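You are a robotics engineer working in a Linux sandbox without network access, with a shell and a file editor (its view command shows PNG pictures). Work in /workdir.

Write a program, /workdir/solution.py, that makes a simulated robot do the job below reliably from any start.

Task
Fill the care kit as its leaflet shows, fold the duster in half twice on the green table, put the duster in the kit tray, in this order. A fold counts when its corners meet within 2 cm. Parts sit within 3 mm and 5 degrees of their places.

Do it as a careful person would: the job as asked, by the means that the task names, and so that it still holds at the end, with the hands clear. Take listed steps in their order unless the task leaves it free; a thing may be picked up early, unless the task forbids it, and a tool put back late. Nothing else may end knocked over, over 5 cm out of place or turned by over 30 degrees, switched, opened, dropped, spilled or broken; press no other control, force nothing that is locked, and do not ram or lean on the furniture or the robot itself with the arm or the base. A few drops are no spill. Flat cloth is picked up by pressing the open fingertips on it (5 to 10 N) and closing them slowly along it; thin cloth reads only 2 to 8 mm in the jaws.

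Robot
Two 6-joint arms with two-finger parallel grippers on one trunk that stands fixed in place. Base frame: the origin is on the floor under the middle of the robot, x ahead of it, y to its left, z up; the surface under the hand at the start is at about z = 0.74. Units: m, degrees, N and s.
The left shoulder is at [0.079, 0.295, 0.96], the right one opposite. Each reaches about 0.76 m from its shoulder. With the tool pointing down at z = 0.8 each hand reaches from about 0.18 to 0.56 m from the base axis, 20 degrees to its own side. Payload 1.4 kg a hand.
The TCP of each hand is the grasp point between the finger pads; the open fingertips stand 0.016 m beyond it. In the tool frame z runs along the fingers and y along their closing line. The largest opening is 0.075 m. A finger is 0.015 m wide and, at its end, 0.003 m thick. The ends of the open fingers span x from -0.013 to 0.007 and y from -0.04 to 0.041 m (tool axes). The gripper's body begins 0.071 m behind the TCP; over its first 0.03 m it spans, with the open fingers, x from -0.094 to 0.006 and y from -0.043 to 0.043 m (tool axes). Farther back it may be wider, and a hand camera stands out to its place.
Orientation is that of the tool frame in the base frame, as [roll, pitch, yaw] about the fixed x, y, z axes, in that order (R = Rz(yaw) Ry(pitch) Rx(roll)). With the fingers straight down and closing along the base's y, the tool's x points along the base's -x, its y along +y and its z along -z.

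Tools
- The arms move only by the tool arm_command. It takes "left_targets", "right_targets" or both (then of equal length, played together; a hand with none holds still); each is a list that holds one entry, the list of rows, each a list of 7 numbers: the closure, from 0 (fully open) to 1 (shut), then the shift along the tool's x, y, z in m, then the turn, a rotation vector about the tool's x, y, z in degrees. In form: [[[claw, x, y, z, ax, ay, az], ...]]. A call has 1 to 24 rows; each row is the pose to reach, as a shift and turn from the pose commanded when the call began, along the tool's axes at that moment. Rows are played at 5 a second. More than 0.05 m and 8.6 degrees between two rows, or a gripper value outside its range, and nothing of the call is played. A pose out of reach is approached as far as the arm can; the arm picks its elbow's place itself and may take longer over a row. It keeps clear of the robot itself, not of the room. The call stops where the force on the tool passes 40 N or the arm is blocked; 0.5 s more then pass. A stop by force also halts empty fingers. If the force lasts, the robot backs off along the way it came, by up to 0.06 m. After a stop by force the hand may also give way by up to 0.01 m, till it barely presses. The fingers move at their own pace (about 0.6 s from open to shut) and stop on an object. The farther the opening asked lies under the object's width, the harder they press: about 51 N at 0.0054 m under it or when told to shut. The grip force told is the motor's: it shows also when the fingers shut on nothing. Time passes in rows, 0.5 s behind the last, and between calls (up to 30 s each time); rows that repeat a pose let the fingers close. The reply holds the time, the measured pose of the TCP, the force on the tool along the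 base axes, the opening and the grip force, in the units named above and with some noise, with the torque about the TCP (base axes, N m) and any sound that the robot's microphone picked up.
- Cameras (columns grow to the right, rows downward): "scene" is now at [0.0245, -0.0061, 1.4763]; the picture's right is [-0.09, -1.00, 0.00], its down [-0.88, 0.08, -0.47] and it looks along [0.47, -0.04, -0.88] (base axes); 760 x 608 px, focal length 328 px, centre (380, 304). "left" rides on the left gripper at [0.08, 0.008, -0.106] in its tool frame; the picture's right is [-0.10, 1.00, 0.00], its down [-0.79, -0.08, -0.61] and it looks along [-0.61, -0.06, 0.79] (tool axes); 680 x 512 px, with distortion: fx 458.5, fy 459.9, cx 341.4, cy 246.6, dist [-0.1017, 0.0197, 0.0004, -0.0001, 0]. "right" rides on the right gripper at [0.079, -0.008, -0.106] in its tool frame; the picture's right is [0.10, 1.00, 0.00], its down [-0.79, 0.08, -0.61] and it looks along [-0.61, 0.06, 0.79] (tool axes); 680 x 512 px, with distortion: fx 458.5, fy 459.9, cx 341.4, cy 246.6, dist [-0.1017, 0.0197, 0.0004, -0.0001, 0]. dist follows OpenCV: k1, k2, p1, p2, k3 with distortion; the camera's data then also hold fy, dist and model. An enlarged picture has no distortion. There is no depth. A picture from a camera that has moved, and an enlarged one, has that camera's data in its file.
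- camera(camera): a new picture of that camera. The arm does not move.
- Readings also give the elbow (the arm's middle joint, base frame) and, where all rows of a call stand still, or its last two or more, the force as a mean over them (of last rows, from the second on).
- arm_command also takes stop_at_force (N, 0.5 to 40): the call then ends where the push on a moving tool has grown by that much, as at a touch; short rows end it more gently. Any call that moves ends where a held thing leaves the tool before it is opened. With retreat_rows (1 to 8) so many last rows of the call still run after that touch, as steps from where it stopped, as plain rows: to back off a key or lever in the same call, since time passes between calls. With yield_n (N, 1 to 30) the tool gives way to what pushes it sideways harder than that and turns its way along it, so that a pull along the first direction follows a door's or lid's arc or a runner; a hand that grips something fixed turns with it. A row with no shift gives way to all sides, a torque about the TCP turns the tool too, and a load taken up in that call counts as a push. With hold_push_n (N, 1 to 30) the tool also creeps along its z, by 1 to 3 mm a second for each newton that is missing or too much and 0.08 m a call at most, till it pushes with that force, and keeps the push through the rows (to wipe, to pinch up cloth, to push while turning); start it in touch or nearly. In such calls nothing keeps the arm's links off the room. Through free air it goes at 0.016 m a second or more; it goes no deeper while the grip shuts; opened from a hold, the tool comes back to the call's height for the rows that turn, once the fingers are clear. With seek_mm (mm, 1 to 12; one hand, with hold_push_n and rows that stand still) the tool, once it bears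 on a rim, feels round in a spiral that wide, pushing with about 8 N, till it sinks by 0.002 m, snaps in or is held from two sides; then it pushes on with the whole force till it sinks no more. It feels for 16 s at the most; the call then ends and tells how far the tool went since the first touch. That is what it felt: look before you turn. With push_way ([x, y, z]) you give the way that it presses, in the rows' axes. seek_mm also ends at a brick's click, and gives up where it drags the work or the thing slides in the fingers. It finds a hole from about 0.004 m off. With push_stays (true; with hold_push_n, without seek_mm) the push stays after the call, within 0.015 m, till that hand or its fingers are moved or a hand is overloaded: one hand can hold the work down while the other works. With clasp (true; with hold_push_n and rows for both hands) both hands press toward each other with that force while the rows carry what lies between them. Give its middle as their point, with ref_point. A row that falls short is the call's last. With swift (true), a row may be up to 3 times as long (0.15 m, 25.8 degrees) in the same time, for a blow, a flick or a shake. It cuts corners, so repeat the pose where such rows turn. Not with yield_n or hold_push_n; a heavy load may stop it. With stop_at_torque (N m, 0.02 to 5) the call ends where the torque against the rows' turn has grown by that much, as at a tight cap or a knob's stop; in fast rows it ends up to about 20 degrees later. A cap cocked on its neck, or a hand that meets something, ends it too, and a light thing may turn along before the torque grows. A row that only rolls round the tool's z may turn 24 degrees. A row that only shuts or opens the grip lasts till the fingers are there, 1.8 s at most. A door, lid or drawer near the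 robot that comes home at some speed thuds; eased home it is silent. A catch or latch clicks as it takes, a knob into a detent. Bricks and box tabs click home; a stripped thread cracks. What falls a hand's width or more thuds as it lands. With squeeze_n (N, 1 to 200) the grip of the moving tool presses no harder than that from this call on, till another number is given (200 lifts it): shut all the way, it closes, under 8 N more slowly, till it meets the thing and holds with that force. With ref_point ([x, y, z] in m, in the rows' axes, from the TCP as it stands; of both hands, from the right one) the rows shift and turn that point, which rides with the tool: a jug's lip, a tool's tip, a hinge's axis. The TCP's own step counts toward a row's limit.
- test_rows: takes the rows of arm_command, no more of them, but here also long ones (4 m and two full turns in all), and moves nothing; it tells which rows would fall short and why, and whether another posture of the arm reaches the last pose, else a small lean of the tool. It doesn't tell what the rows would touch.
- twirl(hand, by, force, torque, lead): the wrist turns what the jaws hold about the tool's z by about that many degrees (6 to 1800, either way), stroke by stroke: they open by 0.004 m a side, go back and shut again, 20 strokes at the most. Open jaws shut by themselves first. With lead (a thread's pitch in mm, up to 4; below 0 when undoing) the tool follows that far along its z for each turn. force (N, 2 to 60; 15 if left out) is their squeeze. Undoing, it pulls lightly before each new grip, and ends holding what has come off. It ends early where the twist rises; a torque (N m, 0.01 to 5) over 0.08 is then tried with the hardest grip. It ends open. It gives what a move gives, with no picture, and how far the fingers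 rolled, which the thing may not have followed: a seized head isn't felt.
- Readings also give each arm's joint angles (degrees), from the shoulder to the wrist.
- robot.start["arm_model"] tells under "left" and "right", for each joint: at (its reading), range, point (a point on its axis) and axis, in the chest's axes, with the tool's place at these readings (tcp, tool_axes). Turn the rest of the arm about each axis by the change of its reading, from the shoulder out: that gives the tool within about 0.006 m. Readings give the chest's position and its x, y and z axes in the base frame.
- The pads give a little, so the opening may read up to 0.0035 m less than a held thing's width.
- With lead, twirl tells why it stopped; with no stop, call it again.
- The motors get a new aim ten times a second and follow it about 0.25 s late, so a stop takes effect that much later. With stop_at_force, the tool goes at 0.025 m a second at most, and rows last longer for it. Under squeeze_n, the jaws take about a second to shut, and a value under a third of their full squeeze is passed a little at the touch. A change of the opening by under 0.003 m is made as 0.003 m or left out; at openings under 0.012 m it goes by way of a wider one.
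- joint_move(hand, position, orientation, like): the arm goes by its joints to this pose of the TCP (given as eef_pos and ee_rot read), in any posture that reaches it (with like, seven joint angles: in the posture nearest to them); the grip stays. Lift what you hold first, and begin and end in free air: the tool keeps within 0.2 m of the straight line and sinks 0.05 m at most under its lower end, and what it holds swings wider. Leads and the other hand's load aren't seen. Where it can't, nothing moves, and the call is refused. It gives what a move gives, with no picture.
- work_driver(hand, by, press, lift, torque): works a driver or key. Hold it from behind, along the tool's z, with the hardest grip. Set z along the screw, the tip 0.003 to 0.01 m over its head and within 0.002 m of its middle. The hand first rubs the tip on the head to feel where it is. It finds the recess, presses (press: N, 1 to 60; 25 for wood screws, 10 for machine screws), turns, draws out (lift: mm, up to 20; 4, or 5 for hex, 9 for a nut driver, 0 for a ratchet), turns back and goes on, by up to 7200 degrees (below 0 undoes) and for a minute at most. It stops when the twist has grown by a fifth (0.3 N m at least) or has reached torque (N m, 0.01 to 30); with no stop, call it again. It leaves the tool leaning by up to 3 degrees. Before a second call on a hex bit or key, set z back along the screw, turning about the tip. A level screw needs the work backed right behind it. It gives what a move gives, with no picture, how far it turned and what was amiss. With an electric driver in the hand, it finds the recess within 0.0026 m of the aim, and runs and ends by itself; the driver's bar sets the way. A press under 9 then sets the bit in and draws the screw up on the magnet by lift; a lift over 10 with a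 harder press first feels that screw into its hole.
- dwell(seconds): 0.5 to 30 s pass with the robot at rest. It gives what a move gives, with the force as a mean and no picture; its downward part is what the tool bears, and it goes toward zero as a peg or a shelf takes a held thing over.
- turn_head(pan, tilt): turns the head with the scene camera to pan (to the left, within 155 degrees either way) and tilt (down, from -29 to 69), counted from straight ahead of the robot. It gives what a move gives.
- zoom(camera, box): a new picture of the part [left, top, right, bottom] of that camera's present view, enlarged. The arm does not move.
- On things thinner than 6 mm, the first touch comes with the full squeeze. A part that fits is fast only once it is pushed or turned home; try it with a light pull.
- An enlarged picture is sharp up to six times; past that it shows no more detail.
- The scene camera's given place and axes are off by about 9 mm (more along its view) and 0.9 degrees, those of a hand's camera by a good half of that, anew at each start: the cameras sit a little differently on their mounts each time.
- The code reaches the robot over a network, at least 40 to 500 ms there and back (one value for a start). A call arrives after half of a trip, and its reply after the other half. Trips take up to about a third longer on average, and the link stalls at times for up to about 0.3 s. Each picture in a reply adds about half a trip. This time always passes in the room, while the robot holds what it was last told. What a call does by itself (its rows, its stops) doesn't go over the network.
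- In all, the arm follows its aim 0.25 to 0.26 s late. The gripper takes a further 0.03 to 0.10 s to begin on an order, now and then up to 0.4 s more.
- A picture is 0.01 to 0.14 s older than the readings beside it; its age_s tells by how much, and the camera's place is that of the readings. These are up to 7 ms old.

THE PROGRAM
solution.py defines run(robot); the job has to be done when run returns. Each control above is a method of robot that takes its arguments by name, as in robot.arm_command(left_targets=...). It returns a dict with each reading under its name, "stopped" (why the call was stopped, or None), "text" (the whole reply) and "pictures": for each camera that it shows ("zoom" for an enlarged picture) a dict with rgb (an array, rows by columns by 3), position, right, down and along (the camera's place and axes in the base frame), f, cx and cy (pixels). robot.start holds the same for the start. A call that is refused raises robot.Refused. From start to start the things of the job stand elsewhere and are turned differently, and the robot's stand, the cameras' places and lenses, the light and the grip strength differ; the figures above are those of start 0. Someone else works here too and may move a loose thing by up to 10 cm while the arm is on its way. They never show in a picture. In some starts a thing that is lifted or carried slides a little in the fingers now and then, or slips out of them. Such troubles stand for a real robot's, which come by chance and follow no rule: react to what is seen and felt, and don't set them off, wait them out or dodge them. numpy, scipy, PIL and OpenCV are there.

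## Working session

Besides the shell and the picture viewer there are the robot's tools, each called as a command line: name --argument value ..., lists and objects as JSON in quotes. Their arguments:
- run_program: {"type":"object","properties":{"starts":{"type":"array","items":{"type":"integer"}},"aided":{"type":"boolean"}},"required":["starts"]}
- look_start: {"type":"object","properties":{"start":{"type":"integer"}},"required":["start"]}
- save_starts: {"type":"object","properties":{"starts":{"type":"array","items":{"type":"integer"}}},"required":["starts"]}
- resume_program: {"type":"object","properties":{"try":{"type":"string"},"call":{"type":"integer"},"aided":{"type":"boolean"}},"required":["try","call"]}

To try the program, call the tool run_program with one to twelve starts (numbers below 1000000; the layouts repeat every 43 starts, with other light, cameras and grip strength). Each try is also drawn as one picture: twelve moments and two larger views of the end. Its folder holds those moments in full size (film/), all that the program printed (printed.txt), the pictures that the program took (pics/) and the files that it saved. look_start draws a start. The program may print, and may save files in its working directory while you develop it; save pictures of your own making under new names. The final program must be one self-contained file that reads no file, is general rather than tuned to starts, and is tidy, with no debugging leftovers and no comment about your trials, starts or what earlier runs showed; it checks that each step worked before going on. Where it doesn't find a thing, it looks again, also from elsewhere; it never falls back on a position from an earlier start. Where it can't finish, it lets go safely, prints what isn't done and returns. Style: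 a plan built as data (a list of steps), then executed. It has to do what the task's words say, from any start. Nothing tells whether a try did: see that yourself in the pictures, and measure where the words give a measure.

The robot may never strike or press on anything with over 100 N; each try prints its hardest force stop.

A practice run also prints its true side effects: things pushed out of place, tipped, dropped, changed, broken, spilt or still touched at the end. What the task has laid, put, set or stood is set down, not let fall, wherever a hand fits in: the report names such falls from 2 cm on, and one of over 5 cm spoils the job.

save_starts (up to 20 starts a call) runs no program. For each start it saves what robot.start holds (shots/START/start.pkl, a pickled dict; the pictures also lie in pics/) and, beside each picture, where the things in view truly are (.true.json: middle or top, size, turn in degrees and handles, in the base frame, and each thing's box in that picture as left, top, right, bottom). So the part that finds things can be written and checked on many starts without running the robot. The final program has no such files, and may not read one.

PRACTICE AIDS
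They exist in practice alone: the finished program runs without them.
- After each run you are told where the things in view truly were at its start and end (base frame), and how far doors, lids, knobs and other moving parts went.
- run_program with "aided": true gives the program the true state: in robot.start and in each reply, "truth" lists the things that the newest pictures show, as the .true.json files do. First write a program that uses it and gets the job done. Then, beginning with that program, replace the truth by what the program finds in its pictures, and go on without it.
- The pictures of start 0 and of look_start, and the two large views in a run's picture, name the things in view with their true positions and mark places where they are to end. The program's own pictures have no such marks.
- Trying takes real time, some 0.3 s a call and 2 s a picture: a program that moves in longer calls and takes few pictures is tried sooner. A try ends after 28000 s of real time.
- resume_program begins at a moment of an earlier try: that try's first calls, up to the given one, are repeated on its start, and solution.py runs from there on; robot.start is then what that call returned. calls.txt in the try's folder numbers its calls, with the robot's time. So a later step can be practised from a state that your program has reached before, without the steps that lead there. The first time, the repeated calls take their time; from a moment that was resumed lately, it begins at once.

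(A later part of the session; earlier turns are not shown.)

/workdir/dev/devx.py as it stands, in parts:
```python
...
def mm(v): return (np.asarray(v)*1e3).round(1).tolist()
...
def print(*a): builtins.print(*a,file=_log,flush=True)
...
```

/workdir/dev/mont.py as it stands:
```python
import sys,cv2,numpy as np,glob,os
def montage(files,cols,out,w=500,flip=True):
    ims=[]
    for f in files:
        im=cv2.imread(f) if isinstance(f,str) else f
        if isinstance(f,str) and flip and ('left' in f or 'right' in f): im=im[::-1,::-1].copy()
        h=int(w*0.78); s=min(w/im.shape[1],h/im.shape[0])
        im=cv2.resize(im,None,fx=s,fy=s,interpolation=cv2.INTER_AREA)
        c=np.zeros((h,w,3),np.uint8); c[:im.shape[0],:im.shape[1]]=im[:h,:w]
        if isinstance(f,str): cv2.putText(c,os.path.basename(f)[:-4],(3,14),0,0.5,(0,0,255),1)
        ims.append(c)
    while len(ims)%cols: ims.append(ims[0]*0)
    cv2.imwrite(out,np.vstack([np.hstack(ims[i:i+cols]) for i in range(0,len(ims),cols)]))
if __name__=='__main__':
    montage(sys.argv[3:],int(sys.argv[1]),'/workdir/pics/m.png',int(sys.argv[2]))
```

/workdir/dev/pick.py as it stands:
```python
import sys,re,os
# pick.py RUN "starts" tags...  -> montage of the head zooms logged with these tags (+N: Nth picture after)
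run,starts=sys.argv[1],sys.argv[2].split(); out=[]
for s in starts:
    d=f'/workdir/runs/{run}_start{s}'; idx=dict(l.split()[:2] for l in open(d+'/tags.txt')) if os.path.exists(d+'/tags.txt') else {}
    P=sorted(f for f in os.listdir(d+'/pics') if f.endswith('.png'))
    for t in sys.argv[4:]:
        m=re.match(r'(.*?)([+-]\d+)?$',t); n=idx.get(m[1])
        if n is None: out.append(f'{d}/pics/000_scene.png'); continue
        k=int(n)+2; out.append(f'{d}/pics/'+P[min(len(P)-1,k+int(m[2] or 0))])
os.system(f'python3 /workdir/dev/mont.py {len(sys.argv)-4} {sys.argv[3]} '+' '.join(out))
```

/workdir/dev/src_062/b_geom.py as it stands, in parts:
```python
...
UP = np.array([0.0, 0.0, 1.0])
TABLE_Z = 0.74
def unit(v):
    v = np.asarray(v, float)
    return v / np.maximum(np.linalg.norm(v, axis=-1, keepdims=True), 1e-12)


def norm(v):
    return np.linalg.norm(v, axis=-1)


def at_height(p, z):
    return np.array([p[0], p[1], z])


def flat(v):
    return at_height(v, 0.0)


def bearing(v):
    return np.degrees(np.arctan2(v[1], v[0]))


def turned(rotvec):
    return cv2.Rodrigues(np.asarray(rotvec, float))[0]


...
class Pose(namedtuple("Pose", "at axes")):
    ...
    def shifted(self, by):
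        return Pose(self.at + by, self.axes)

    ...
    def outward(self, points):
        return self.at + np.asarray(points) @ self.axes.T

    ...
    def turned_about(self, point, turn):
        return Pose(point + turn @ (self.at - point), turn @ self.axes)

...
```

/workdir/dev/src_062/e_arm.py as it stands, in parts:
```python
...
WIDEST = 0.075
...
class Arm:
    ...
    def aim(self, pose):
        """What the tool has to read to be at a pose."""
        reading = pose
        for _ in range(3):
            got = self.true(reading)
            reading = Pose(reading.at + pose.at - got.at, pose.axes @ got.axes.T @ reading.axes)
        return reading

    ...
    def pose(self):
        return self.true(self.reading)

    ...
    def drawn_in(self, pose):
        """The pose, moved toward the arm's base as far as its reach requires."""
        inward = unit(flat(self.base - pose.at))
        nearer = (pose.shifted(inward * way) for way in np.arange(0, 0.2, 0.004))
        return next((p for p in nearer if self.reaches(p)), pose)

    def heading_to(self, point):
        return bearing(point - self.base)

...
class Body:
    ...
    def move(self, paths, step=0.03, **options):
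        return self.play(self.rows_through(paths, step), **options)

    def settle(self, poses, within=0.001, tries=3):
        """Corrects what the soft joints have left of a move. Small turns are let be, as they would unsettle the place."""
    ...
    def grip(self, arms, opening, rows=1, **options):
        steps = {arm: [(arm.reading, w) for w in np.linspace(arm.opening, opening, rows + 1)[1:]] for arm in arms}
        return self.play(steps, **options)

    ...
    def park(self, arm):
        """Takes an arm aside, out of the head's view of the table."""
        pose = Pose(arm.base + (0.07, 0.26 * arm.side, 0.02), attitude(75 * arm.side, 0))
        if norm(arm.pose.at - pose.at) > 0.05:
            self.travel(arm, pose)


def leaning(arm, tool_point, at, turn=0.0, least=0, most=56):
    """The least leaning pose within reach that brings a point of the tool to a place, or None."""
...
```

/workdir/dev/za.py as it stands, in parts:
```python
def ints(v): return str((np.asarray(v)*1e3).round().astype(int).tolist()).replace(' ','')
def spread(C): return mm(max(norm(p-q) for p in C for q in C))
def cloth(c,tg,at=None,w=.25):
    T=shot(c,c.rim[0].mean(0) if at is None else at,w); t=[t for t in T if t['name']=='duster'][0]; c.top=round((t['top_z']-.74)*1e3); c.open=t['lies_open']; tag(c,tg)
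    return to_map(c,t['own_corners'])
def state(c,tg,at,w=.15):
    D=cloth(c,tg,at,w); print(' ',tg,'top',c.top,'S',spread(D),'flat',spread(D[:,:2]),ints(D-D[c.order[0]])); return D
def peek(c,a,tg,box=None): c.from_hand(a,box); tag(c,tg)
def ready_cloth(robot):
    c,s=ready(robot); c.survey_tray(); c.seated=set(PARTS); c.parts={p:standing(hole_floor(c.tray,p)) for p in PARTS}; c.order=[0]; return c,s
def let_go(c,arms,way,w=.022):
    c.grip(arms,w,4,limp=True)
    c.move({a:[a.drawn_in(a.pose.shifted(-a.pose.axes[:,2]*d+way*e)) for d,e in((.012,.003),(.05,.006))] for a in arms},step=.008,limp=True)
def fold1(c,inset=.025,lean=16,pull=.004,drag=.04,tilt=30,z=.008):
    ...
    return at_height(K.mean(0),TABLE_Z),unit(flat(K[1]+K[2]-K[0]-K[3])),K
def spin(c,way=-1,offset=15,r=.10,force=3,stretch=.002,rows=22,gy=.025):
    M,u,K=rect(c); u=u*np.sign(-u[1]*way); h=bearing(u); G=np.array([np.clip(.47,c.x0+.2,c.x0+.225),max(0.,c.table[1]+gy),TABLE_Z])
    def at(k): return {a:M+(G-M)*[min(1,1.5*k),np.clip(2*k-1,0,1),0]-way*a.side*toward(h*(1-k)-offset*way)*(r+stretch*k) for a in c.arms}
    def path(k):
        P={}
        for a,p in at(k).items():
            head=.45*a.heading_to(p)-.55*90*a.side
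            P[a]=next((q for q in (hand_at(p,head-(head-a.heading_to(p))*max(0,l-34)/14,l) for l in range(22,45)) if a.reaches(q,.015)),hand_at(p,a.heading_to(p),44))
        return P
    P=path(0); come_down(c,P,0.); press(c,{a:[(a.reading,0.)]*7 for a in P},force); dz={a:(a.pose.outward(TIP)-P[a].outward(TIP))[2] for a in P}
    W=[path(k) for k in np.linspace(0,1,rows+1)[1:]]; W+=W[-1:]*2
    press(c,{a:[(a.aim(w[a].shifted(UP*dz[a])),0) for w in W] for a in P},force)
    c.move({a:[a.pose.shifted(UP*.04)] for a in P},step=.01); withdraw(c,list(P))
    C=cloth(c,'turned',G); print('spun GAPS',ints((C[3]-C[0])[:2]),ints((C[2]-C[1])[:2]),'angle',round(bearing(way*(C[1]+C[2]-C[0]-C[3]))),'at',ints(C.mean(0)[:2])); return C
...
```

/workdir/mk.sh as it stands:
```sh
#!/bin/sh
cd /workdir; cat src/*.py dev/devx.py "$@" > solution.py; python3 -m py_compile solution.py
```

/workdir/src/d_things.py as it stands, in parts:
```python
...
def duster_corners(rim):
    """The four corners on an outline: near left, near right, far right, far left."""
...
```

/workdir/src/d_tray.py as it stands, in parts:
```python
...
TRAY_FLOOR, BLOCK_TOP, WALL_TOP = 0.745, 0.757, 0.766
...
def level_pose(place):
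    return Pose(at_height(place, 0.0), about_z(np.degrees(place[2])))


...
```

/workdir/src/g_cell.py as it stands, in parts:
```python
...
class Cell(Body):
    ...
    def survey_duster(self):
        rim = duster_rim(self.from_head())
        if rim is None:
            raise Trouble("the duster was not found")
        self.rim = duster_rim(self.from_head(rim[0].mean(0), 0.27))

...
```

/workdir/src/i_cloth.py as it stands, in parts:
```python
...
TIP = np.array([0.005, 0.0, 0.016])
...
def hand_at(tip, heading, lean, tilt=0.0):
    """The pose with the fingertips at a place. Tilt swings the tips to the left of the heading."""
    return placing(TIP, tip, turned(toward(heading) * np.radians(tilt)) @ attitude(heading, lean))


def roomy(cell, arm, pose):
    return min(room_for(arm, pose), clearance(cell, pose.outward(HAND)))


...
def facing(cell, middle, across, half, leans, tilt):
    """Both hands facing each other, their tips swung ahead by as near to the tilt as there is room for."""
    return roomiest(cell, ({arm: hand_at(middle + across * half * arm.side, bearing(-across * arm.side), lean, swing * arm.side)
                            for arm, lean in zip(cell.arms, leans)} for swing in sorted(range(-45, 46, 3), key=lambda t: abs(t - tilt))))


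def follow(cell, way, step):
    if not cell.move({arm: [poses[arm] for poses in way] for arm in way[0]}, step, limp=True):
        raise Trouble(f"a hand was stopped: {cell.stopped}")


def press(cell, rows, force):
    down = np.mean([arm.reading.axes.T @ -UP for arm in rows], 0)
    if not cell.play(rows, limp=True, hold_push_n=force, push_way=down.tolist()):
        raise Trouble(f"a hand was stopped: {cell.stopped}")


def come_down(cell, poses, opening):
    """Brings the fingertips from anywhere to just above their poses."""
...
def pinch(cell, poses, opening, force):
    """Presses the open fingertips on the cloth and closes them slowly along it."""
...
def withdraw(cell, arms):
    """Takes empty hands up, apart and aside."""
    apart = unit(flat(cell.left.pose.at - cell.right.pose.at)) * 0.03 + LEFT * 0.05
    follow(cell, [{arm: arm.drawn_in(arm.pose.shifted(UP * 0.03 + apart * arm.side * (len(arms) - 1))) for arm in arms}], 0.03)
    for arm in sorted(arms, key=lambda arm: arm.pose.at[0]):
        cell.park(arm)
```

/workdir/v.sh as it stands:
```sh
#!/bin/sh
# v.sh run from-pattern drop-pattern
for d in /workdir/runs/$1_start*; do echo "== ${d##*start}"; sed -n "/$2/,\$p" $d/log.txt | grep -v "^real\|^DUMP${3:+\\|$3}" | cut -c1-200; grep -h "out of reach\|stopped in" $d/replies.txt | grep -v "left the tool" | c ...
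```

View /workdir/pics/m.png

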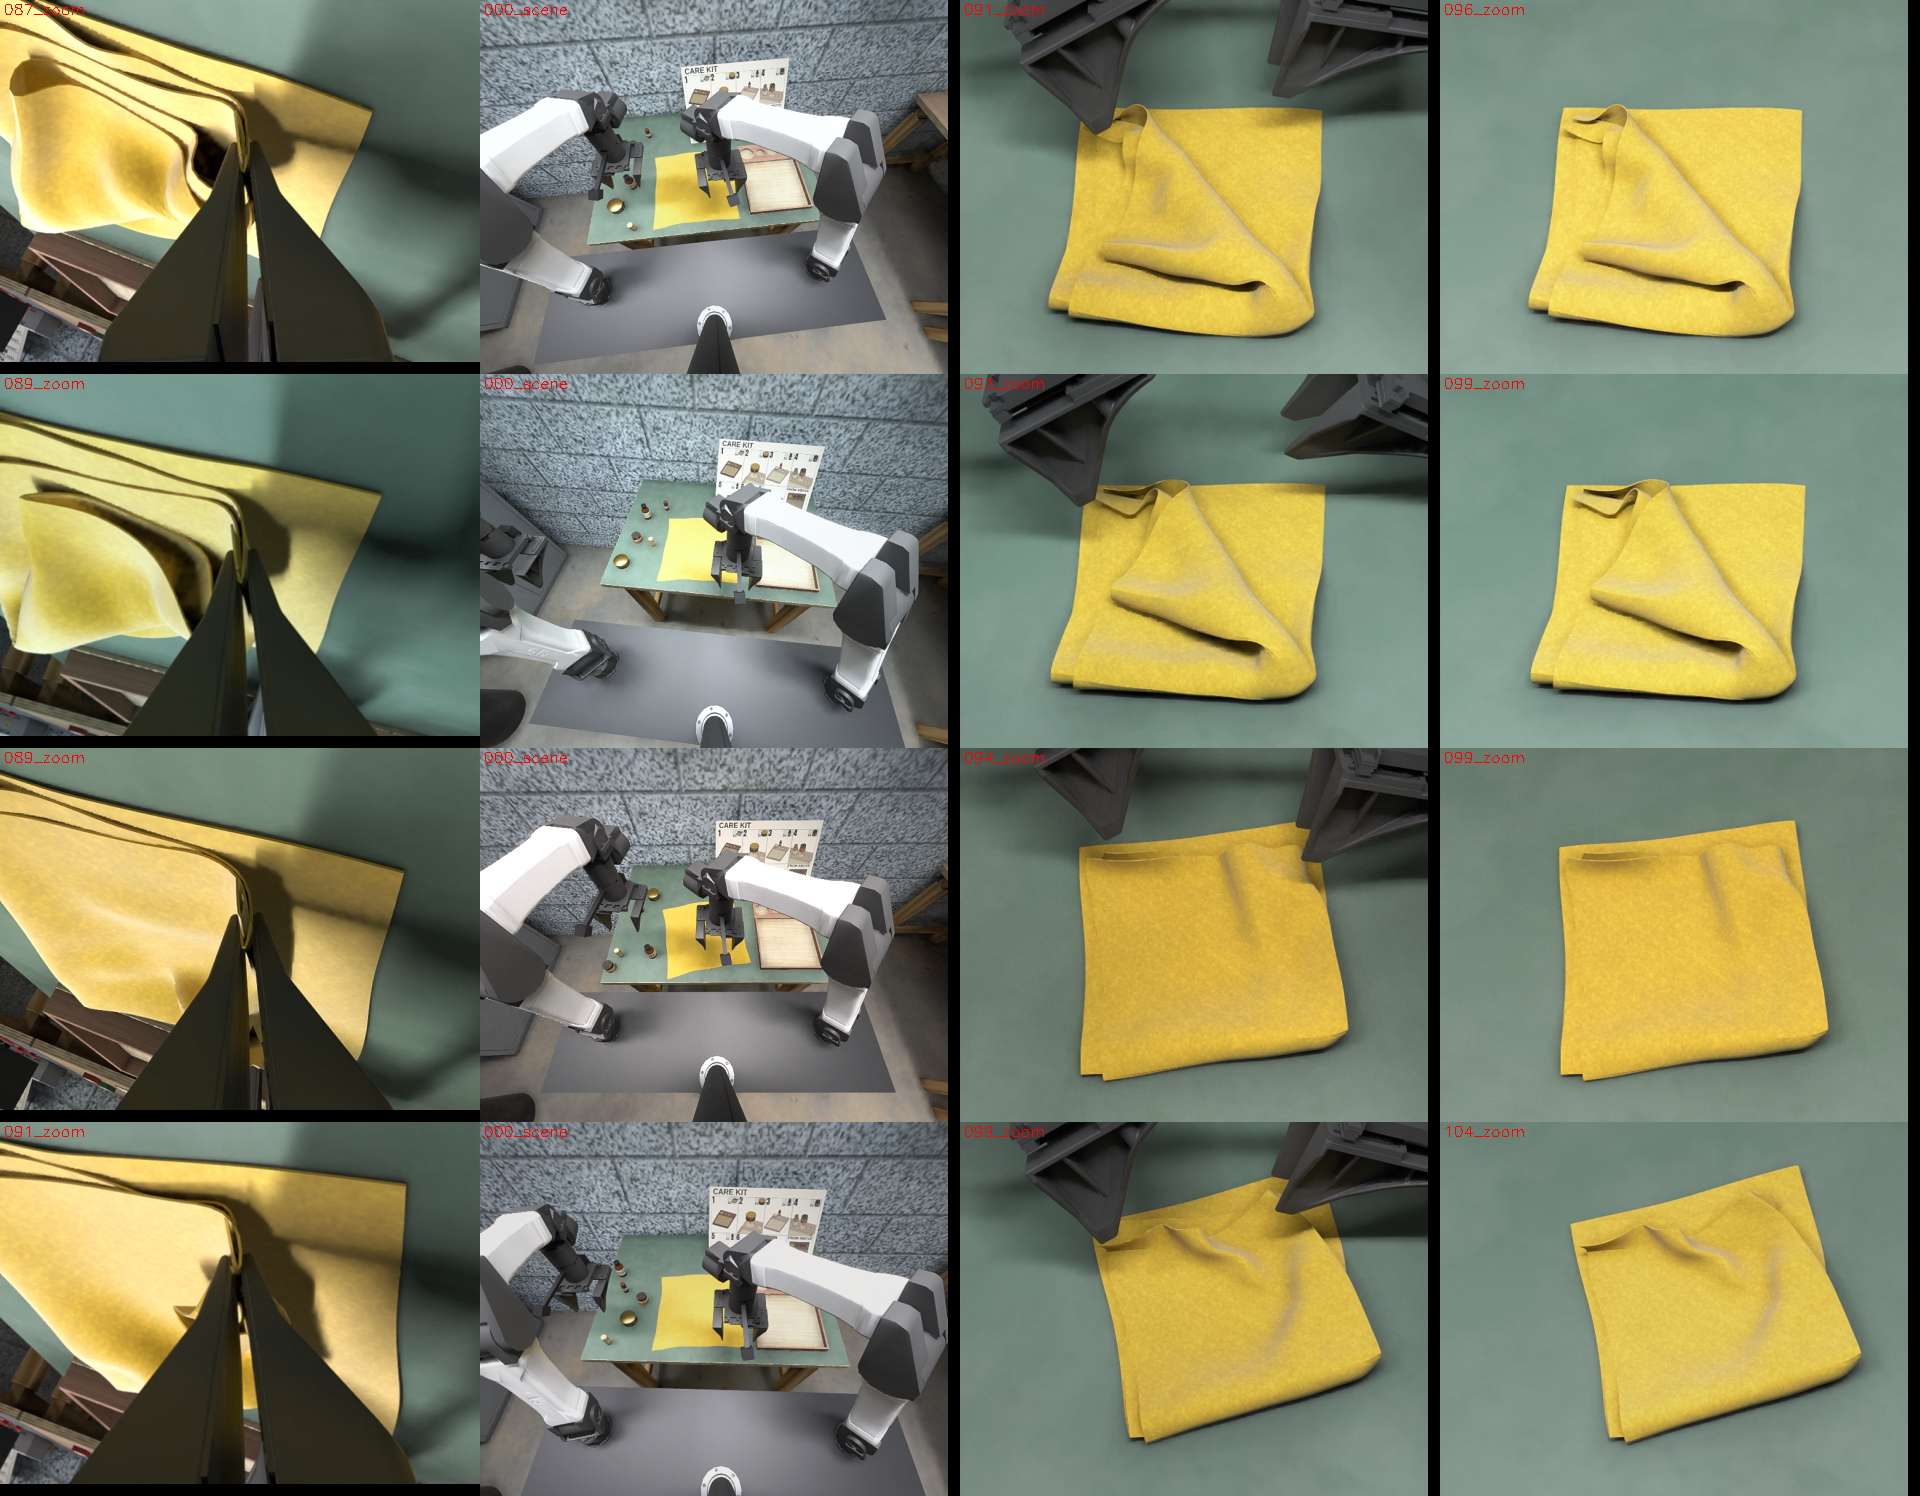

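```bash
cd /workdir
sed -n '1,/^def near_end/p' dev/za.py | sed '$d' | sed 's/def spin(c,way=-1/def spin(c,way=1/' > dev/zz.py
cat >> dev/zz.py <<'E'
def near_end(c):
    c.survey_duster(); K=duster_corners(c.rim); K=K[np.argsort(K[:,0])]; near=K[:2][np.argsort(K[:2,1])]; far=K[2:][np.argsort(K[2:,1])]
    n=unit(flat(far.mean(0)-near.mean(0))); return at_height(near[0],TABLE_Z),at_height(near[1],TABLE_Z),n,np.cross(UP,n)
def edge_at(c,p,n,u):
    P=c.rim[0]; P=P[abs((P-p)@u)<.01]; return p+n*((P-p)@n).min()
def both_edges(c,ats,n,u,lean,w,outside,rise,force=8):
    P={}
    for a,p in ats.items():
        tip=at_height(edge_at(c,p,n,u)+n*(w/2-outside),TABLE_Z+rise/2); q=hand_at(tip,bearing(-u*a.side),lean)
        P[a]=q.turned_about(tip,turned(np.cross(n,UP)*rise/w))
    print('   room',[mm(roomy(c,a,p)) for a,p in P.items()]); pinch(c,P,w,force)
    T={a:a.pose.outward(TIP) for a in c.arms}; return at_height((T[c.left]+T[c.right])/2,TABLE_Z),(T[c.left]-T[c.right])@u/2
def twist(c,a,M,G,by,force=3):
    n=int(max(abs(by)/5,norm(G-M)/.006,4))
    W=[leaning(a,TIP,M+(G-M)*k,by*(k-.5)+a.heading_to(M)-a.heading_to(M+(G-M)*k),most=44) for k in np.linspace(0,1,n+1)]
    come_down(c,{a:W[0].shifted(UP*.004)},WIDEST); press(c,{a:[(a.reading,WIDEST)]*7},force); dz=(a.pose.outward(TIP)-M)[2]
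    press(c,{a:[(a.aim(w.shifted(UP*dz)),WIDEST) for w in W[1:]+W[-1:]*2]},force)
    c.move({a:[a.pose.shifted(UP*.045)]},step=.01); c.park(a)
def rel(D,o,n,u): return ints(np.c_[(D-o)@n,(D-o)@u,D[:,2]-o[2]])
BOX=(130,60,550,376)
E
cat > dev/zb.py <<'E'
NEAR,FAR=[0,3],[1,2]
def fold2(c,ia=.04,ic=.016,lean=33,grip=.028,w=.044,outside=.005,tilt=-25,zl=.012,wo=.03,fwd=.008,side=0.):
    R,Lf=c.right,c.left; K,O,n,u=near_end(c); C=cloth(c,'strip',O+n*.16-u*.08,.2); L=(lean,lean)
    M,half=both_edges(c,{Lf:O-u*ia,R:K+u*ic},n,u,lean,w,outside,.0005); off=(O-M)@u+side; peek(c,Lf,'jaws',BOX)
    F=max(c.x0+.215,.48); B=at_height(M+n*(F-.178-M[0])/n[0],TABLE_Z+.17)
    follow(c,[facing(c,M+UP*.025,u,half,L,5),facing(c,(M+B)/2+UP*.01,u,half,L,10),facing(c,B,u,half,L,12)],.015); peek(c,Lf,'ahead')
    D=cloth(c,'dragged',B+[.18,0,-.17],.18); far=at_height(D[FAR].mean(0),TABLE_Z); print('  half',mm(half),'off',mm(off),'held',rel(D[NEAR],Lf.pose.outward(TIP),n,u),'far',rel(D[FAR],at_height(B,TABLE_Z)+u*off,n,u),mm([a.width for a in c.arms]))
    n=unit(flat(far-B)-u*off); u=np.cross(UP,n); E=far-u*off-n*grip; mid=E-n*.03
    P=lambda x,z,t:facing(c,E+n*x+UP*z,u,half,L,t)
    Q=P(0,zl,tilt); follow(c,[P(-.12,.135,5),P(-.075,.075,tilt*.7),P(-.04,.03,tilt),P(-.015,zl+.004,tilt),Q],.012); c.settle(Q,.002,1)
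    D=cloth(c,'flipped',mid,.15); print('  flipped',rel(D,far,n,u),'tilts',[round(np.degrees(np.arcsin(a.pose.axes[:,2]@n))) for a in c.arms]); peek(c,Lf,'h1',BOX)
    c.grip(c.arms,wo,6,limp=True); c.move({a:[a.drawn_in(a.pose.shifted(UP*.035+n*fwd))] for a in c.arms},step=.008,limp=True)
    withdraw(c,c.arms); D=cloth(c,'fold2',mid,.13); print('  FOLD2 S',spread(D),rel(D,far,n,u),'top',c.top); return D,n
def stow(c,n,il=.02,ir=.022,lean=29,w=.05,outside=.004,rise=.003,force=8,Lh=.135):
    R,Lf=c.right,c.left; L=(lean,lean); c.survey_duster(); M=at_height(duster_corners(c.rim).mean(0),TABLE_Z); G=np.array([max(.44,c.x0+.14),max(0,c.table[1]+.025),TABLE_Z])
    twist(c,Lf,M,G,90-bearing(n)); D=state(c,'twisted',G,.13)
    K,O,n,u=near_end(c); print('  angle',round(bearing(n)),'stack',rel(D,O,n,u))
    M,half=both_edges(c,{Lf:O-u*il,R:K+u*ir},n,u,lean,w,outside,rise,force); peek(c,Lf,'four',BOX); peek(c,R,'fourr',BOX); off=((O+K)/2-M)@u
    T=level_pose(c.tray); ctr=T.outward([-.041,0,TRAY_FLOOR]); k,v=T.axes[:,0],T.axes[:,1]; H=.766+Lh+.025
    def P(m,t,l): return {a:hand_at(m+v*half*a.side,bearing(-v*a.side),ll,tt*a.side) for a,ll,tt in zip(c.arms,l,t)}
    def best(m,t,dy):
        Q={}
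        for a in c.arms:
            O=sorted((abs(tt-t)+abs(l-lean)*1.3,l,tt) for l in range(lean-4*(a is R),56,4) for tt in range(-20,46,5))
            Q[a]=next((p for p in (hand_at(m+v*(dy-off+half*a.side),bearing(-v*a.side),l,tt*a.side) for _,l,tt in O) if roomy(c,a,p)>.004),None)
            if Q[a] is None: return None
        return Q
    for dy in np.arange(.005,.13,.01):
        z=.008 if dy<.03 else .028; e=ctr+k*(.072-Lh+.008); t=at_height(ctr+k*.085,0)
        W=[best(m,tt,dy) for m,tt in ((at_height(t,H),10),(at_height(t-k*.005,.745+Lh+.008),10),(at_height(t-k*.07,.745+Lh*.58),20),(e+k*.02+UP*(z+.01),30),(e+UP*z,30))]
        if all(W): break
    print('  dy',mm(dy)); up=at_height(M+n*.09,H)
    follow(c,[facing(c,M+UP*.03+n*.005,u,half,L,5),facing(c,M+n*.05+UP*.11,u,half,L,8),facing(c,up,u,half,L,10)],.015)
    D=cloth(c,'hang',up-UP*.08,.2); print('  hang',rel(D,Lf.pose.outward(TIP),n,u),mm([a.width for a in c.arms]))
    follow(c,W[:1],.02); peek(c,Lf,'over'); follow(c,W[1:],.01); state(c,'laid',ctr,.17)
    let_go(c,c.arms,-k,.034); withdraw(c,c.arms); D=state(c,'tray',ctr,.17); print('  at',rel(D[:1],ctr,k,v))
    if dy>.02:
        c.survey_duster(); M=at_height(duster_corners(c.rim).mean(0),.745); y=min((M-ctr)@v,.045); S=ctr+v*y+k*((M-ctr)@k); twist(c,R,S,S-v*((M-ctr)@v),0); D=state(c,'centred',ctr,.17); print('  at',rel(D[:1],ctr,k,v))
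def experiment(robot):
    c,s=ready_cloth(robot); fold1(c); spin(c)
    A,B={0:(dict(ia=.03,lean=30),{}),10:(dict(ia=.04),dict(w=.056)),14:(dict(ia=.04),dict(il=.03,lean=31)),28:(dict(ia=.05,lean=36),{}),29:(dict(ia=.035,lean=32),dict(force=12)),8:(dict(ia=.045,lean=35),dict(rise=.002,w=.046))}[s]
    D,n=fold2(c,**A); stow(c,n,**B)
E
./mk.sh dev/ka.py dev/zz.py dev/zb.py; grep -n "def clearance" -A28 src/h_kit.py; grep -n "def room_for" -A8 src/h_kit.py
```

```text
14:def clearance(cell, points, but=None):
15-    """How far points keep from the robot's stand, the leaflet, the tray's walls and the parts."""
16-    x, y, z = points.T
17-    gaps = [np.maximum(x - STAND_FRONT, z - STAND_TOP),
18-            np.maximum(cell.table[0] + 0.08 + (z - TABLE_Z) / 4 - x, y - cell.leaflet - 0.005),
19-            gap_to_box(level_pose(cell.tray).inward(points), (*-TRAY_SIZE / 2, 0.0), (BLOCK_FRONT + WALL, TRAY_SIZE[1] / 2, WALL_TOP))]
20-    for part, pose in cell.parts.items():
21-        if part is not but:
22-            tops = [low for _, low, _ in part.drums[1:]] + [part.drums[-1][2]]
23-            gaps += [gap_to_drum(pose.inward(points), radius, top) for (radius, _, _), top in zip(part.drums, tops)]
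24-    return min(gap.min() for gap in gaps)
25-
26-
27-def grasp_pose(arm, where, part, grasp):
28-    """The tool's pose for a part. One that lies on its side is taken near its top."""
29-    spot = where.at if stands(where) else where.outward([part.drums[0][0], 0.0, min(0.038, part.drums[0][2] - 0.005)])
30-    pose = placing(PAD, spot, attitude(arm.heading_to(spot) + grasp.turn, grasp.lean))
31-    return pose.shifted(UP * (spot[2] + grasp.tips - pose.outward(fingers(0.0))[:, 2].min()))
32-
33-
34-def room_for(arm, pose):
35-    """What a pose leaves of the arm's reach and of the hand's height over the table."""
36-    return min(arm.leeway(pose) - 0.006, pose.outward(HAND)[:, 2].min() - TABLE_Z)
37-
38-
39-def best_grasp(cell, arm, where, part, opening, grasps):
40-    """The grasp that leaves the most room for the hand and its arm, and of equal ones the plainest, or None."""
41-    def worth(grasp):
42-        pose = grasp_pose(arm, where, part, grasp)
34:def room_for(arm, pose):
35-    """What a pose leaves of the arm's reach and of the hand's height over the table."""
36-    return min(arm.leeway(pose) - 0.006, pose.outward(HAND)[:, 2].min() - TABLE_Z)
37-
38-
39-def best_grasp(cell, arm, where, part, opening, grasps):
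40-    """The grasp that leaves the most room for the hand and its arm, and of equal ones the plainest, or None."""
41-    def worth(grasp):
42-        pose = grasp_pose(arm, where, part, grasp)
```

run_program --starts '[0,10,14,28,29,8]' --aided true

```text
start 0: the program ran to its end; ended at 217 s after 107 calls; force stops 1, the hardest at 50 N; side effects: none; picture: runs/065_start0/film.png
truly, at the start (base frame, m): polish tin middle [0.356, 0.335, 0.755], turned 120.0 degrees; oil bottle middle [0.445, 0.283, 0.779], turned 68.0 degrees; buffing brush middle [0.637, 0.288, 0.759], turned 42.0 degrees; filler stick middle [0.701, 0.227, 0.765], turned -64.0 degrees; filler stick middle [0.264, 0.264, 0.765], turned -78.0 degrees; duster middle [0.423, 0.032, 0.74], its own corners [[0.253, 0.196, 0.741], [0.262, -0.128, 0.741], [0.585, -0.125, 0.741], [0.576, 0.198, 0.741]], 100% lying open; green table top [0.535, -0.02, 0.74], turned -90.0 degrees; kit tray top [0.389, -0.286, 0.745], turned -90.0 degrees; kit tray middle [0.43, -0.286, 0.753], turned -90.0 degrees
truly, at the end (base frame, m): polish tin middle [0.356, 0.335, 0.755], turned 120.0 degrees; oil bottle middle [0.445, 0.283, 0.779], turned 68.0 degrees; buffing brush middle [0.637, 0.288, 0.759], turned 42.0 degrees; filler stick middle [0.701, 0.227, 0.765], turned -64.0 degrees; filler stick middle [0.264, 0.264, 0.765], turned -78.0 degrees; duster middle [0.379, -0.281, 0.754], its own corners [[0.292, -0.25, 0.746], [0.321, -0.222, 0.746], [0.315, -0.218, 0.746], [0.302, -0.216, 0.746]], 23% lying open; green table top [0.535, -0.02, 0.74], turned -90.0 degrees; kit tray top [0.387, -0.285, 0.745], turned -90.0 degrees

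start 10: the program ran to its end; ended at 207 s after 105 calls; force stops 0; side effects: none; picture: runs/065_start10/film.png
truly, at the start (base frame, m): polish tin middle [0.428, 0.342, 0.755], turned -80.0 degrees; oil bottle middle [0.648, 0.422, 0.779], turned -50.0 degrees; buffing brush middle [0.514, 0.308, 0.759], turned -131.0 degrees; filler stick middle [0.561, 0.388, 0.765], turned 73.0 degrees; filler stick middle [0.338, 0.396, 0.765], turned 82.0 degrees; duster middle [0.489, 0.084, 0.74], its own corners [[0.312, 0.242, 0.741], [0.333, -0.081, 0.741], [0.655, -0.067, 0.741], [0.635, 0.256, 0.741]], 100% lying open; green table top [0.585, 0.03, 0.74], turned -90.0 degrees; kit tray top [0.439, -0.236, 0.745], turned -90.0 degrees; kit tray middle [0.48, -0.236, 0.753], turned -90.0 degrees
truly, at the end (base frame, m): polish tin middle [0.428, 0.342, 0.755], turned -80.0 degrees; oil bottle middle [0.648, 0.422, 0.779], turned -50.0 degrees; buffing brush middle [0.514, 0.308, 0.759], turned -131.0 degrees; filler stick middle [0.561, 0.388, 0.765], turned 73.0 degrees; filler stick middle [0.338, 0.396, 0.765], turned 82.0 degrees; duster middle [0.428, -0.239, 0.751], its own corners [[0.362, -0.162, 0.746], [0.385, -0.175, 0.746], [0.37, -0.168, 0.747], [0.368, -0.151, 0.748]], 24% lying open; green table top [0.585, 0.03, 0.74], turned -90.0 degrees; kit tray top [0.439, -0.236, 0.745], turned -90.0 degrees

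start 14: the program ran to its end; ended at 219 s after 105 calls; force stops 0; side effects: none; picture: runs/065_start14/film.png
truly, at the start (base frame, m): polish tin middle [0.423, 0.418, 0.755], turned 28.0 degrees; oil bottle middle [0.679, 0.383, 0.779], turned -144.0 degrees; buffing brush middle [0.544, 0.39, 0.759], turned 39.0 degrees; filler stick middle [0.738, 0.304, 0.765], turned 170.0 degrees; filler stick middle [0.523, 0.318, 0.765], turned 159.0 degrees; duster middle [0.537, 0.109, 0.74], its own corners [[0.358, 0.264, 0.741], [0.383, -0.058, 0.741], [0.705, -0.04, 0.741], [0.68, 0.282, 0.741]], 100% lying open; green table top [0.635, 0.03, 0.74], turned -90.0 degrees; kit tray top [0.489, -0.236, 0.745], turned -90.0 degrees; kit tray middle [0.53, -0.236, 0.753], turned -90.0 degrees
truly, at the end (base frame, m): polish tin middle [0.423, 0.418, 0.755], turned 28.0 degrees; oil bottle middle [0.679, 0.383, 0.779], turned -144.0 degrees; buffing brush middle [0.544, 0.39, 0.759], turned 39.0 degrees; filler stick middle [0.738, 0.304, 0.765], turned 170.0 degrees; filler stick middle [0.523, 0.318, 0.765], turned 159.0 degrees; duster middle [0.494, -0.267, 0.757], its own corners [[0.454, -0.169, 0.746], [0.562, -0.326, 0.757], [0.428, -0.227, 0.746], [0.468, -0.207, 0.748]], 23% lying open; green table top [0.635, 0.03, 0.74], turned -90.0 degrees; kit tray top [0.489, -0.236, 0.745], turned -90.0 degrees

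start 28: the program ran to its end; ended at 214 s after 106 calls; force stops 0; side effects: none; picture: runs/065_start28/film.png
truly, at the start (base frame, m): polish tin middle [0.632, 0.287, 0.755], turned 166.0 degrees; oil bottle middle [0.336, 0.251, 0.779], turned -75.0 degrees; buffing brush middle [0.282, 0.401, 0.759], turned -177.0 degrees; filler stick middle [0.551, 0.331, 0.765], turned 133.0 degrees; filler stick middle [0.334, 0.373, 0.765], turned -18.0 degrees; duster middle [0.435, 0.049, 0.74], its own corners [[0.238, 0.181, 0.741], [0.303, -0.136, 0.741], [0.621, -0.077, 0.741], [0.556, 0.239, 0.741]], 100% lying open; green table top [0.535, -0.02, 0.74], turned -90.0 degrees; kit tray top [0.389, -0.286, 0.745], turned -90.0 degrees; kit tray middle [0.43, -0.286, 0.753], turned -90.0 degrees
truly, at the end (base frame, m): polish tin middle [0.632, 0.287, 0.755], turned 166.0 degrees; oil bottle middle [0.336, 0.251, 0.779], turned -75.0 degrees; buffing brush middle [0.282, 0.401, 0.759], turned -177.0 degrees; filler stick middle [0.551, 0.331, 0.765], turned 133.0 degrees; filler stick middle [0.334, 0.373, 0.765], turned -18.0 degrees; duster middle [0.407, -0.308, 0.757], its own corners [[0.326, -0.211, 0.75], [0.463, -0.39, 0.769], [0.411, -0.266, 0.746], [0.325, -0.214, 0.747]], 30% lying open; green table top [0.535, -0.02, 0.74], turned -90.0 degrees; kit tray top [0.389, -0.286, 0.745], turned -90.0 degrees

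start 29: the program ran to its end; ended at 197 s after 94 calls; force stops 1, the hardest at 42 N; side effects: duster is still touched; picture: runs/065_start29/film.png
truly, at the start (base frame, m): polish tin middle [0.556, 0.252, 0.755], turned -106.0 degrees; oil bottle middle [0.402, 0.236, 0.779], turned -160.0 degrees; buffing brush middle [0.468, 0.302, 0.759], turned -52.0 degrees; filler stick middle [0.468, 0.389, 0.765], turned -61.0 degrees; filler stick middle [0.609, 0.331, 0.765], turned 7.0 degrees; duster middle [0.549, 0.019, 0.74], its own corners [[0.373, 0.178, 0.741], [0.391, -0.145, 0.741], [0.714, -0.133, 0.741], [0.696, 0.189, 0.741]], 100% lying open; green table top [0.635, -0.02, 0.74], turned -90.0 degrees; kit tray top [0.489, -0.286, 0.745], turned -90.0 degrees; kit tray middle [0.53, -0.286, 0.753], turned -90.0 degrees
truly, at the end (base frame, m): polish tin middle [0.556, 0.252, 0.755], turned -106.0 degrees; oil bottle middle [0.402, 0.236, 0.779], turned -160.0 degrees; buffing brush middle [0.468, 0.302, 0.759], turned -52.0 degrees; filler stick middle [0.468, 0.389, 0.765], turned -61.0 degrees; filler stick middle [0.609, 0.331, 0.765], turned 7.0 degrees; duster middle [0.511, -0.299, 0.766], its own corners [[0.46, -0.187, 0.794], [0.482, -0.303, 0.746], [0.564, -0.268, 0.746], [0.45, -0.188, 0.788]], 25% lying open; green table top [0.635, -0.02, 0.74], turned -90.0 degrees; kit tray top [0.489, -0.286, 0.745], turned -90.0 degrees; kit tray middle [0.53, -0.286, 0.753], turned -90.0 degrees; care kit leaflet middle [0.841, -0.231, 0.873], turned -92.0 degrees

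start 8: the program ran to its end; ended at 219 s after 98 calls; force stops 1, the hardest at 44 N; side effects: duster is still touched; picture: runs/065_start8/film.png
truly, at the start (base frame, m): polish tin middle [0.301, 0.248, 0.755], turned 179.0 degrees; oil bottle middle [0.621, 0.328, 0.779], turned 78.0 degrees; buffing brush middle [0.386, 0.275, 0.759], turned 40.0 degrees; filler stick middle [0.478, 0.333, 0.765], turned -32.0 degrees; filler stick middle [0.456, 0.285, 0.765], turned -167.0 degrees; duster middle [0.434, 0.024, 0.74], its own corners [[0.269, 0.193, 0.741], [0.268, -0.131, 0.741], [0.591, -0.137, 0.741], [0.592, 0.186, 0.741]], 100% lying open; green table top [0.535, -0.02, 0.74], turned -90.0 degrees; kit tray top [0.389, -0.286, 0.745], turned -90.0 degrees; kit tray middle [0.43, -0.286, 0.753], turned -90.0 degrees
truly, at the end (base frame, m): polish tin middle [0.301, 0.248, 0.755], turned 179.0 degrees; oil bottle middle [0.621, 0.328, 0.779], turned 78.0 degrees; buffing brush middle [0.386, 0.275, 0.759], turned 40.0 degrees; filler stick middle [0.478, 0.333, 0.765], turned -32.0 degrees; filler stick middle [0.456, 0.285, 0.765], turned -167.0 degrees; duster middle [0.407, -0.316, 0.76], its own corners [[0.343, -0.212, 0.769], [0.42, -0.327, 0.746], [0.424, -0.304, 0.746], [0.401, -0.304, 0.746]], 26% lying open; green table top [0.535, -0.02, 0.74], turned -90.0 degrees; kit tray top [0.389, -0.286, 0.745], turned -90.0 degrees; kit tray middle [0.43, -0.286, 0.753], turned -90.0 degrees; care kit leaflet middle [0.736, -0.244, 0.873], turned -90.0 degrees
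```

```bash
cd /workdir && ./v.sh 065 "spun"; python3 dev/pick.py 065 "0 10 14 28 29 8" 300 dragged h1 fold2 twisted four hang tray
```

```text
== 0
spun GAPS [4,-5] [4,0] angle -2 at [455,94]
   room [46.3, 20.3]
   pinch [('[12,-10,0]', 3.2, 32), ('[12,8,-2]', 9.0, 45)]
  half 47.6 off 86.8 held [[-2,30,0],[-7,19,2]] far [[174,-4,1],[176,-3,2]] [3.2, 8.8]
  flipped [[-31,-7,8],[3,-1,1],[6,-1,2],[-35,-17,14]] tilts [-15, -15]
  FOLD2 S 27.7 [[-14,-5,21],[3,0,1],[6,0,2],[5,-13,19]] top 39
  twisted top 34 S 21.6 flat 15.6 [[0,0,0],[-2,8,-17],[-2,11,-16],[11,11,0]]
  angle 4 stack [[1,-11,18],[-1,-3,1],[-1,0,2],[12,-1,18]]
   room [48.6, 22.6]
   pinch [('[7,-3,0]', 6.5, 30), ('[1,5,-2]', 3.0, 51)]
  dy 5.0
  hang [[1,11,12],[2,17,-3],[1,22,1],[-3,24,6]] [5.0, 3.0]
  laid top 50 S 17.5 flat 16.1 [[0,0,0],[9,9,-12],[5,13,-7],[-2,16,-5]]
  tray top 42 S 40.3 flat 40.3 [[0,0,0],[29,28,0],[22,32,0],[9,34,0]]
  at [[-97,35,1]]
right hand out of reach, approached as far as the arm can: row 2 (row 2: joint 6 at its end (1 is at the shoulder); short by 0.004
stopped in row 4 (right hand): the force on the tool passed its limit at 50 N (the readings are from after the stop) (hand on the 
right hand out of reach, approached as far as the arm can: row 7 (row 7: joint 6 at its end (1 is at the shoulder); short by 0.004
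== 10
spun GAPS [3,-4] [5,1] angle -3 at [480,126]
   room [38.6, 12.9]
   pinch [('[10,-8,-1]', 3.0, 58), ('[11,11,-1]', 3.0, 42)]
  half 42.2 off 89.6 held [[-3,40,0],[-11,34,1]] far [[173,-9,1],[178,-8,2]] [3.0, 3.0]
  flipped [[-31,-7,14],[-2,-1,1],[2,1,2],[-36,-16,18]] tilts [-17, -17]
  FOLD2 S 23.3 [[5,-3,20],[-2,-1,1],[2,1,2],[17,-5,13]] top 25
  twisted top 24 S 22.8 flat 19.4 [[0,0,0],[-2,-6,-18],[-3,-2,-17],[2,13,-6]]
  angle 3 stack [[-12,-14,19],[-14,-20,1],[-15,-16,2],[-9,-1,13]]
   room [48.8, 22.8]
   pinch [('[0,-2,1]', 4.4, 36), ('[-1,3,0]', 3.0, 58)]
  dy 5.0
  hang [[-3,15,14],[0,-3,-2],[-1,3,1],[-6,18,1]] [4.4, 3.0]
  laid top 46 S 24.5 flat 22.1 [[0,0,0],[9,-18,-14],[6,-12,-11],[2,3,-12]]
  tray top 32 S 29.5 flat 29.4 [[0,0,0],[23,-13,0],[8,-6,1],[6,11,2]]
  at [[-77,73,1]]
right hand out of reach, approached as far as the arm can: row 2 (row 2: joint 6 at its end (1 is at the shoulder); short by 0.014
== 14
spun GAPS [-1,-7] [7,1] angle -8 at [519,120]
   room [38.6, 13.1]
   pinch [('[0,-4,-2]', 3.2, 48), ('[5,8,-1]', 2.2, 56)]
  half 45.4 off 89.7 held [[-6,37,-1],[-11,27,3]] far [[186,-3,1],[192,-1,2]] [3.2, 2.2]
  flipped [[-33,-9,13],[-2,5,1],[3,8,2],[-37,-18,19]] tilts [-5, -4]
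  FOLD2 S 24.6 [[-5,-5,21],[-3,5,1],[3,8,2],[10,-8,15]] top 25
  twisted top 23 S 32.7 flat 31.4 [[0,0,0],[10,11,-22],[9,17,-21],[25,19,-9]]
  angle -11 stack [[-9,-19,23],[-1,-6,1],[-3,0,2],[12,5,14]]
   room [43.6, 18.7]
   pinch [('[0,-1,-1]', 1.8, 56), ('[-1,-4,-2]', 4.2, 18)]
  dy 5.0
  hang [[8,17,-6],[20,-172,-133],[-61,-21,-61],[-37,-3,-66]] [1.8, 3.9]
  laid top 65 S 192.9 flat 192.5 [[0,0,0],[110,-158,12],[-24,-59,0],[16,-39,2]]
  tray top 62 S 190.9 flat 190.6 [[0,0,0],[108,-157,11],[-26,-58,0],[14,-38,2]]
  at [[-34,66,1]]
right hand out of reach, approached as far as the arm can: row 2 (row 2: joint 6 at its end (1 is at the shoulder); short by 0.009
== 28
spun GAPS [5,-4] [6,1] angle -4 at [466,71]
   room [30.8, 4.8]
   pinch [('[3,-10,-1]', 2.8, 56), ('[4,9,-1]', 2.4, 60)]
  half 36.9 off 97.0 held [[-15,43,2],[-20,36,11]] far [[174,-5,1],[178,-3,2]] [2.8, 2.4]
  flipped [[-33,-9,14],[-1,0,1],[3,1,2],[-38,-19,20]] tilts [-14, -14]
  FOLD2 S 33.7 [[12,-6,16],[-2,0,1],[3,1,2],[29,-10,9]] top 29
  twisted top 26 S 34.0 flat 33.2 [[0,0,0],[-6,-13,-13],[-8,-8,-12],[6,18,-6]]
  angle -3 stack [[-8,-20,14],[-13,-34,1],[-15,-29,2],[-3,-2,8]]
   room [48.6, 22.6]
   pinch [('[7,-6,-1]', 3.4, 37), ('[6,7,-2]', 7.6, 39)]
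  dy 5.0
  hang [[0,1,1],[-26,-185,-136],[-69,-74,-77],[1,8,-1]] [2.8, 6.8]
  laid top 49 S 214.7 flat 213.7 [[0,0,0],[126,-168,20],[72,-49,-5],[2,6,-1]]
  tray top 46 S 226.2 flat 225.4 [[0,0,0],[137,-179,19],[85,-55,-4],[-1,-3,-3]]
  at [[-63,74,5]]
right hand out of reach, approached as far as the arm can: row 6 (row 6: joint 6 at its end (1 is at the shoulder); short by 0.005
right hand out of reach, approached as far as the arm can: row 1 (row 1: joint 6 at its end (1 is at the shoulder); short by 0.027
== 29
spun GAPS [2,-6] [8,0] angle -3 at [528,90]
   room [41.2, 15.5]
   pinch [('[11,-8,-3]', 5.2, 15), ('[12,10,-2]', 2.9, 22)]
  half 45.2 off 87.2 held [[-3,31,1],[-10,22,5]] far [[178,-10,1],[179,-6,2]] [4.4, 2.9]
  flipped [[-30,-11,15],[0,-1,1],[2,3,2],[-35,-20,20]] tilts [1, 1]
  FOLD2 S 25.6 [[3,-13,21],[0,-1,1],[2,3,2],[17,-12,16]] top 37
  twisted top 27 S 25.3 flat 23.6 [[0,0,0],[-4,-4,-11],[-9,-3,-10],[10,11,-1]]
  angle -8 stack [[5,3,12],[2,-1,1],[-3,-1,2],[14,16,11]]
   room [48.6, 23.7]
   pinch [('[0,-7,-2]', 2.1, 56), ('[-4,-3,-1]', 2.6, 37)]
  dy 45.0
  hang [[0,24,9],[-8,-66,-131],[-19,-65,-130],[-9,24,4]] [2.1, 2.6]
eriment
    D,n=fold2(c,**A); stow(c,n,**B)
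                      ~~~~^^^^^^^^^
  File "solution.py", line 1609, in stow
    follow(c,W[:1],.02); peek(c,Lf,'over'); follow(c,W[1:],.01); state(c,'laid',ctr,.17)
                                            ~~~~~~^^^^^^^^^^^^^
  File "solution.py", line 1383, in follow
    raise Trouble(f"a hand was stopped: {cell.stopped}")
<run_path>.Trouble: a hand was stopped: stopped in row 23 (right hand): the force on the tool passed its limit at 42 N (the readings are from after the stop) (hand on the other arm); the commanded pos

stopped in row 23 (right hand): the force on the tool passed its limit at 42 N (the readings are from after the stop) (hand on the
== 8
spun GAPS [4,-4] [4,2] angle -5 at [458,70]
   room [33.4, 7.4]
   pinch [('[9,-9,0]', 5.1, 40), ('[12,10,-2]', 8.1, 52)]
  half 39.4 off 93.0 held [[-15,38,-1],[-20,33,5]] far [[175,3,1],[178,6,2]] [2.7, 6.9]
  flipped [[-39,-14,11],[-10,2,1],[-7,4,2],[-41,-20,17]] tilts [-17, -16]
  FOLD2 S 31.2 [[-11,-5,23],[-7,2,1],[-5,4,2],[16,-11,9]] top 36
  twisted top 32 S 30.4 flat 27.5 [[0,0,0],[-5,6,-22],[-7,8,-21],[9,26,-13]]
  angle 3 stack [[6,-9,23],[1,-2,1],[-1,0,2],[16,17,10]]
   room [48.6, 22.6]
   pinch [('[7,3,1]', 2.1, 24), ('[4,2,1]', 3.0, 18)]
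  dy 5.0
  hang [[12,17,14],[-47,-67,-101],[-43,-59,-100],[-26,-96,-99]] [2.1, 2.7]
periment
    D,n=fold2(c,**A); stow(c,n,**B)
                      ~~~~^^^^^^^^^
  File "solution.py", line 1609, in stow
    follow(c,W[:1],.02); peek(c,Lf,'over'); follow(c,W[1:],.01); state(c,'laid',ctr,.17)
                                            ~~~~~~^^^^^^^^^^^^^
  File "solution.py", line 1383, in follow
    raise Trouble(f"a hand was stopped: {cell.stopped}")
<run_path>.Trouble: a hand was stopped: stopped in row 4 (right hand): the force on the tool passed its limit at 44 N (the readings are from after the stop) (hand on the other arm); the commanded pose

stopped in row 4 (right hand): the force on the tool passed its limit at 44 N (the readings are from after the stop) (hand on the 
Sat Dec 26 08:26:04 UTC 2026
```

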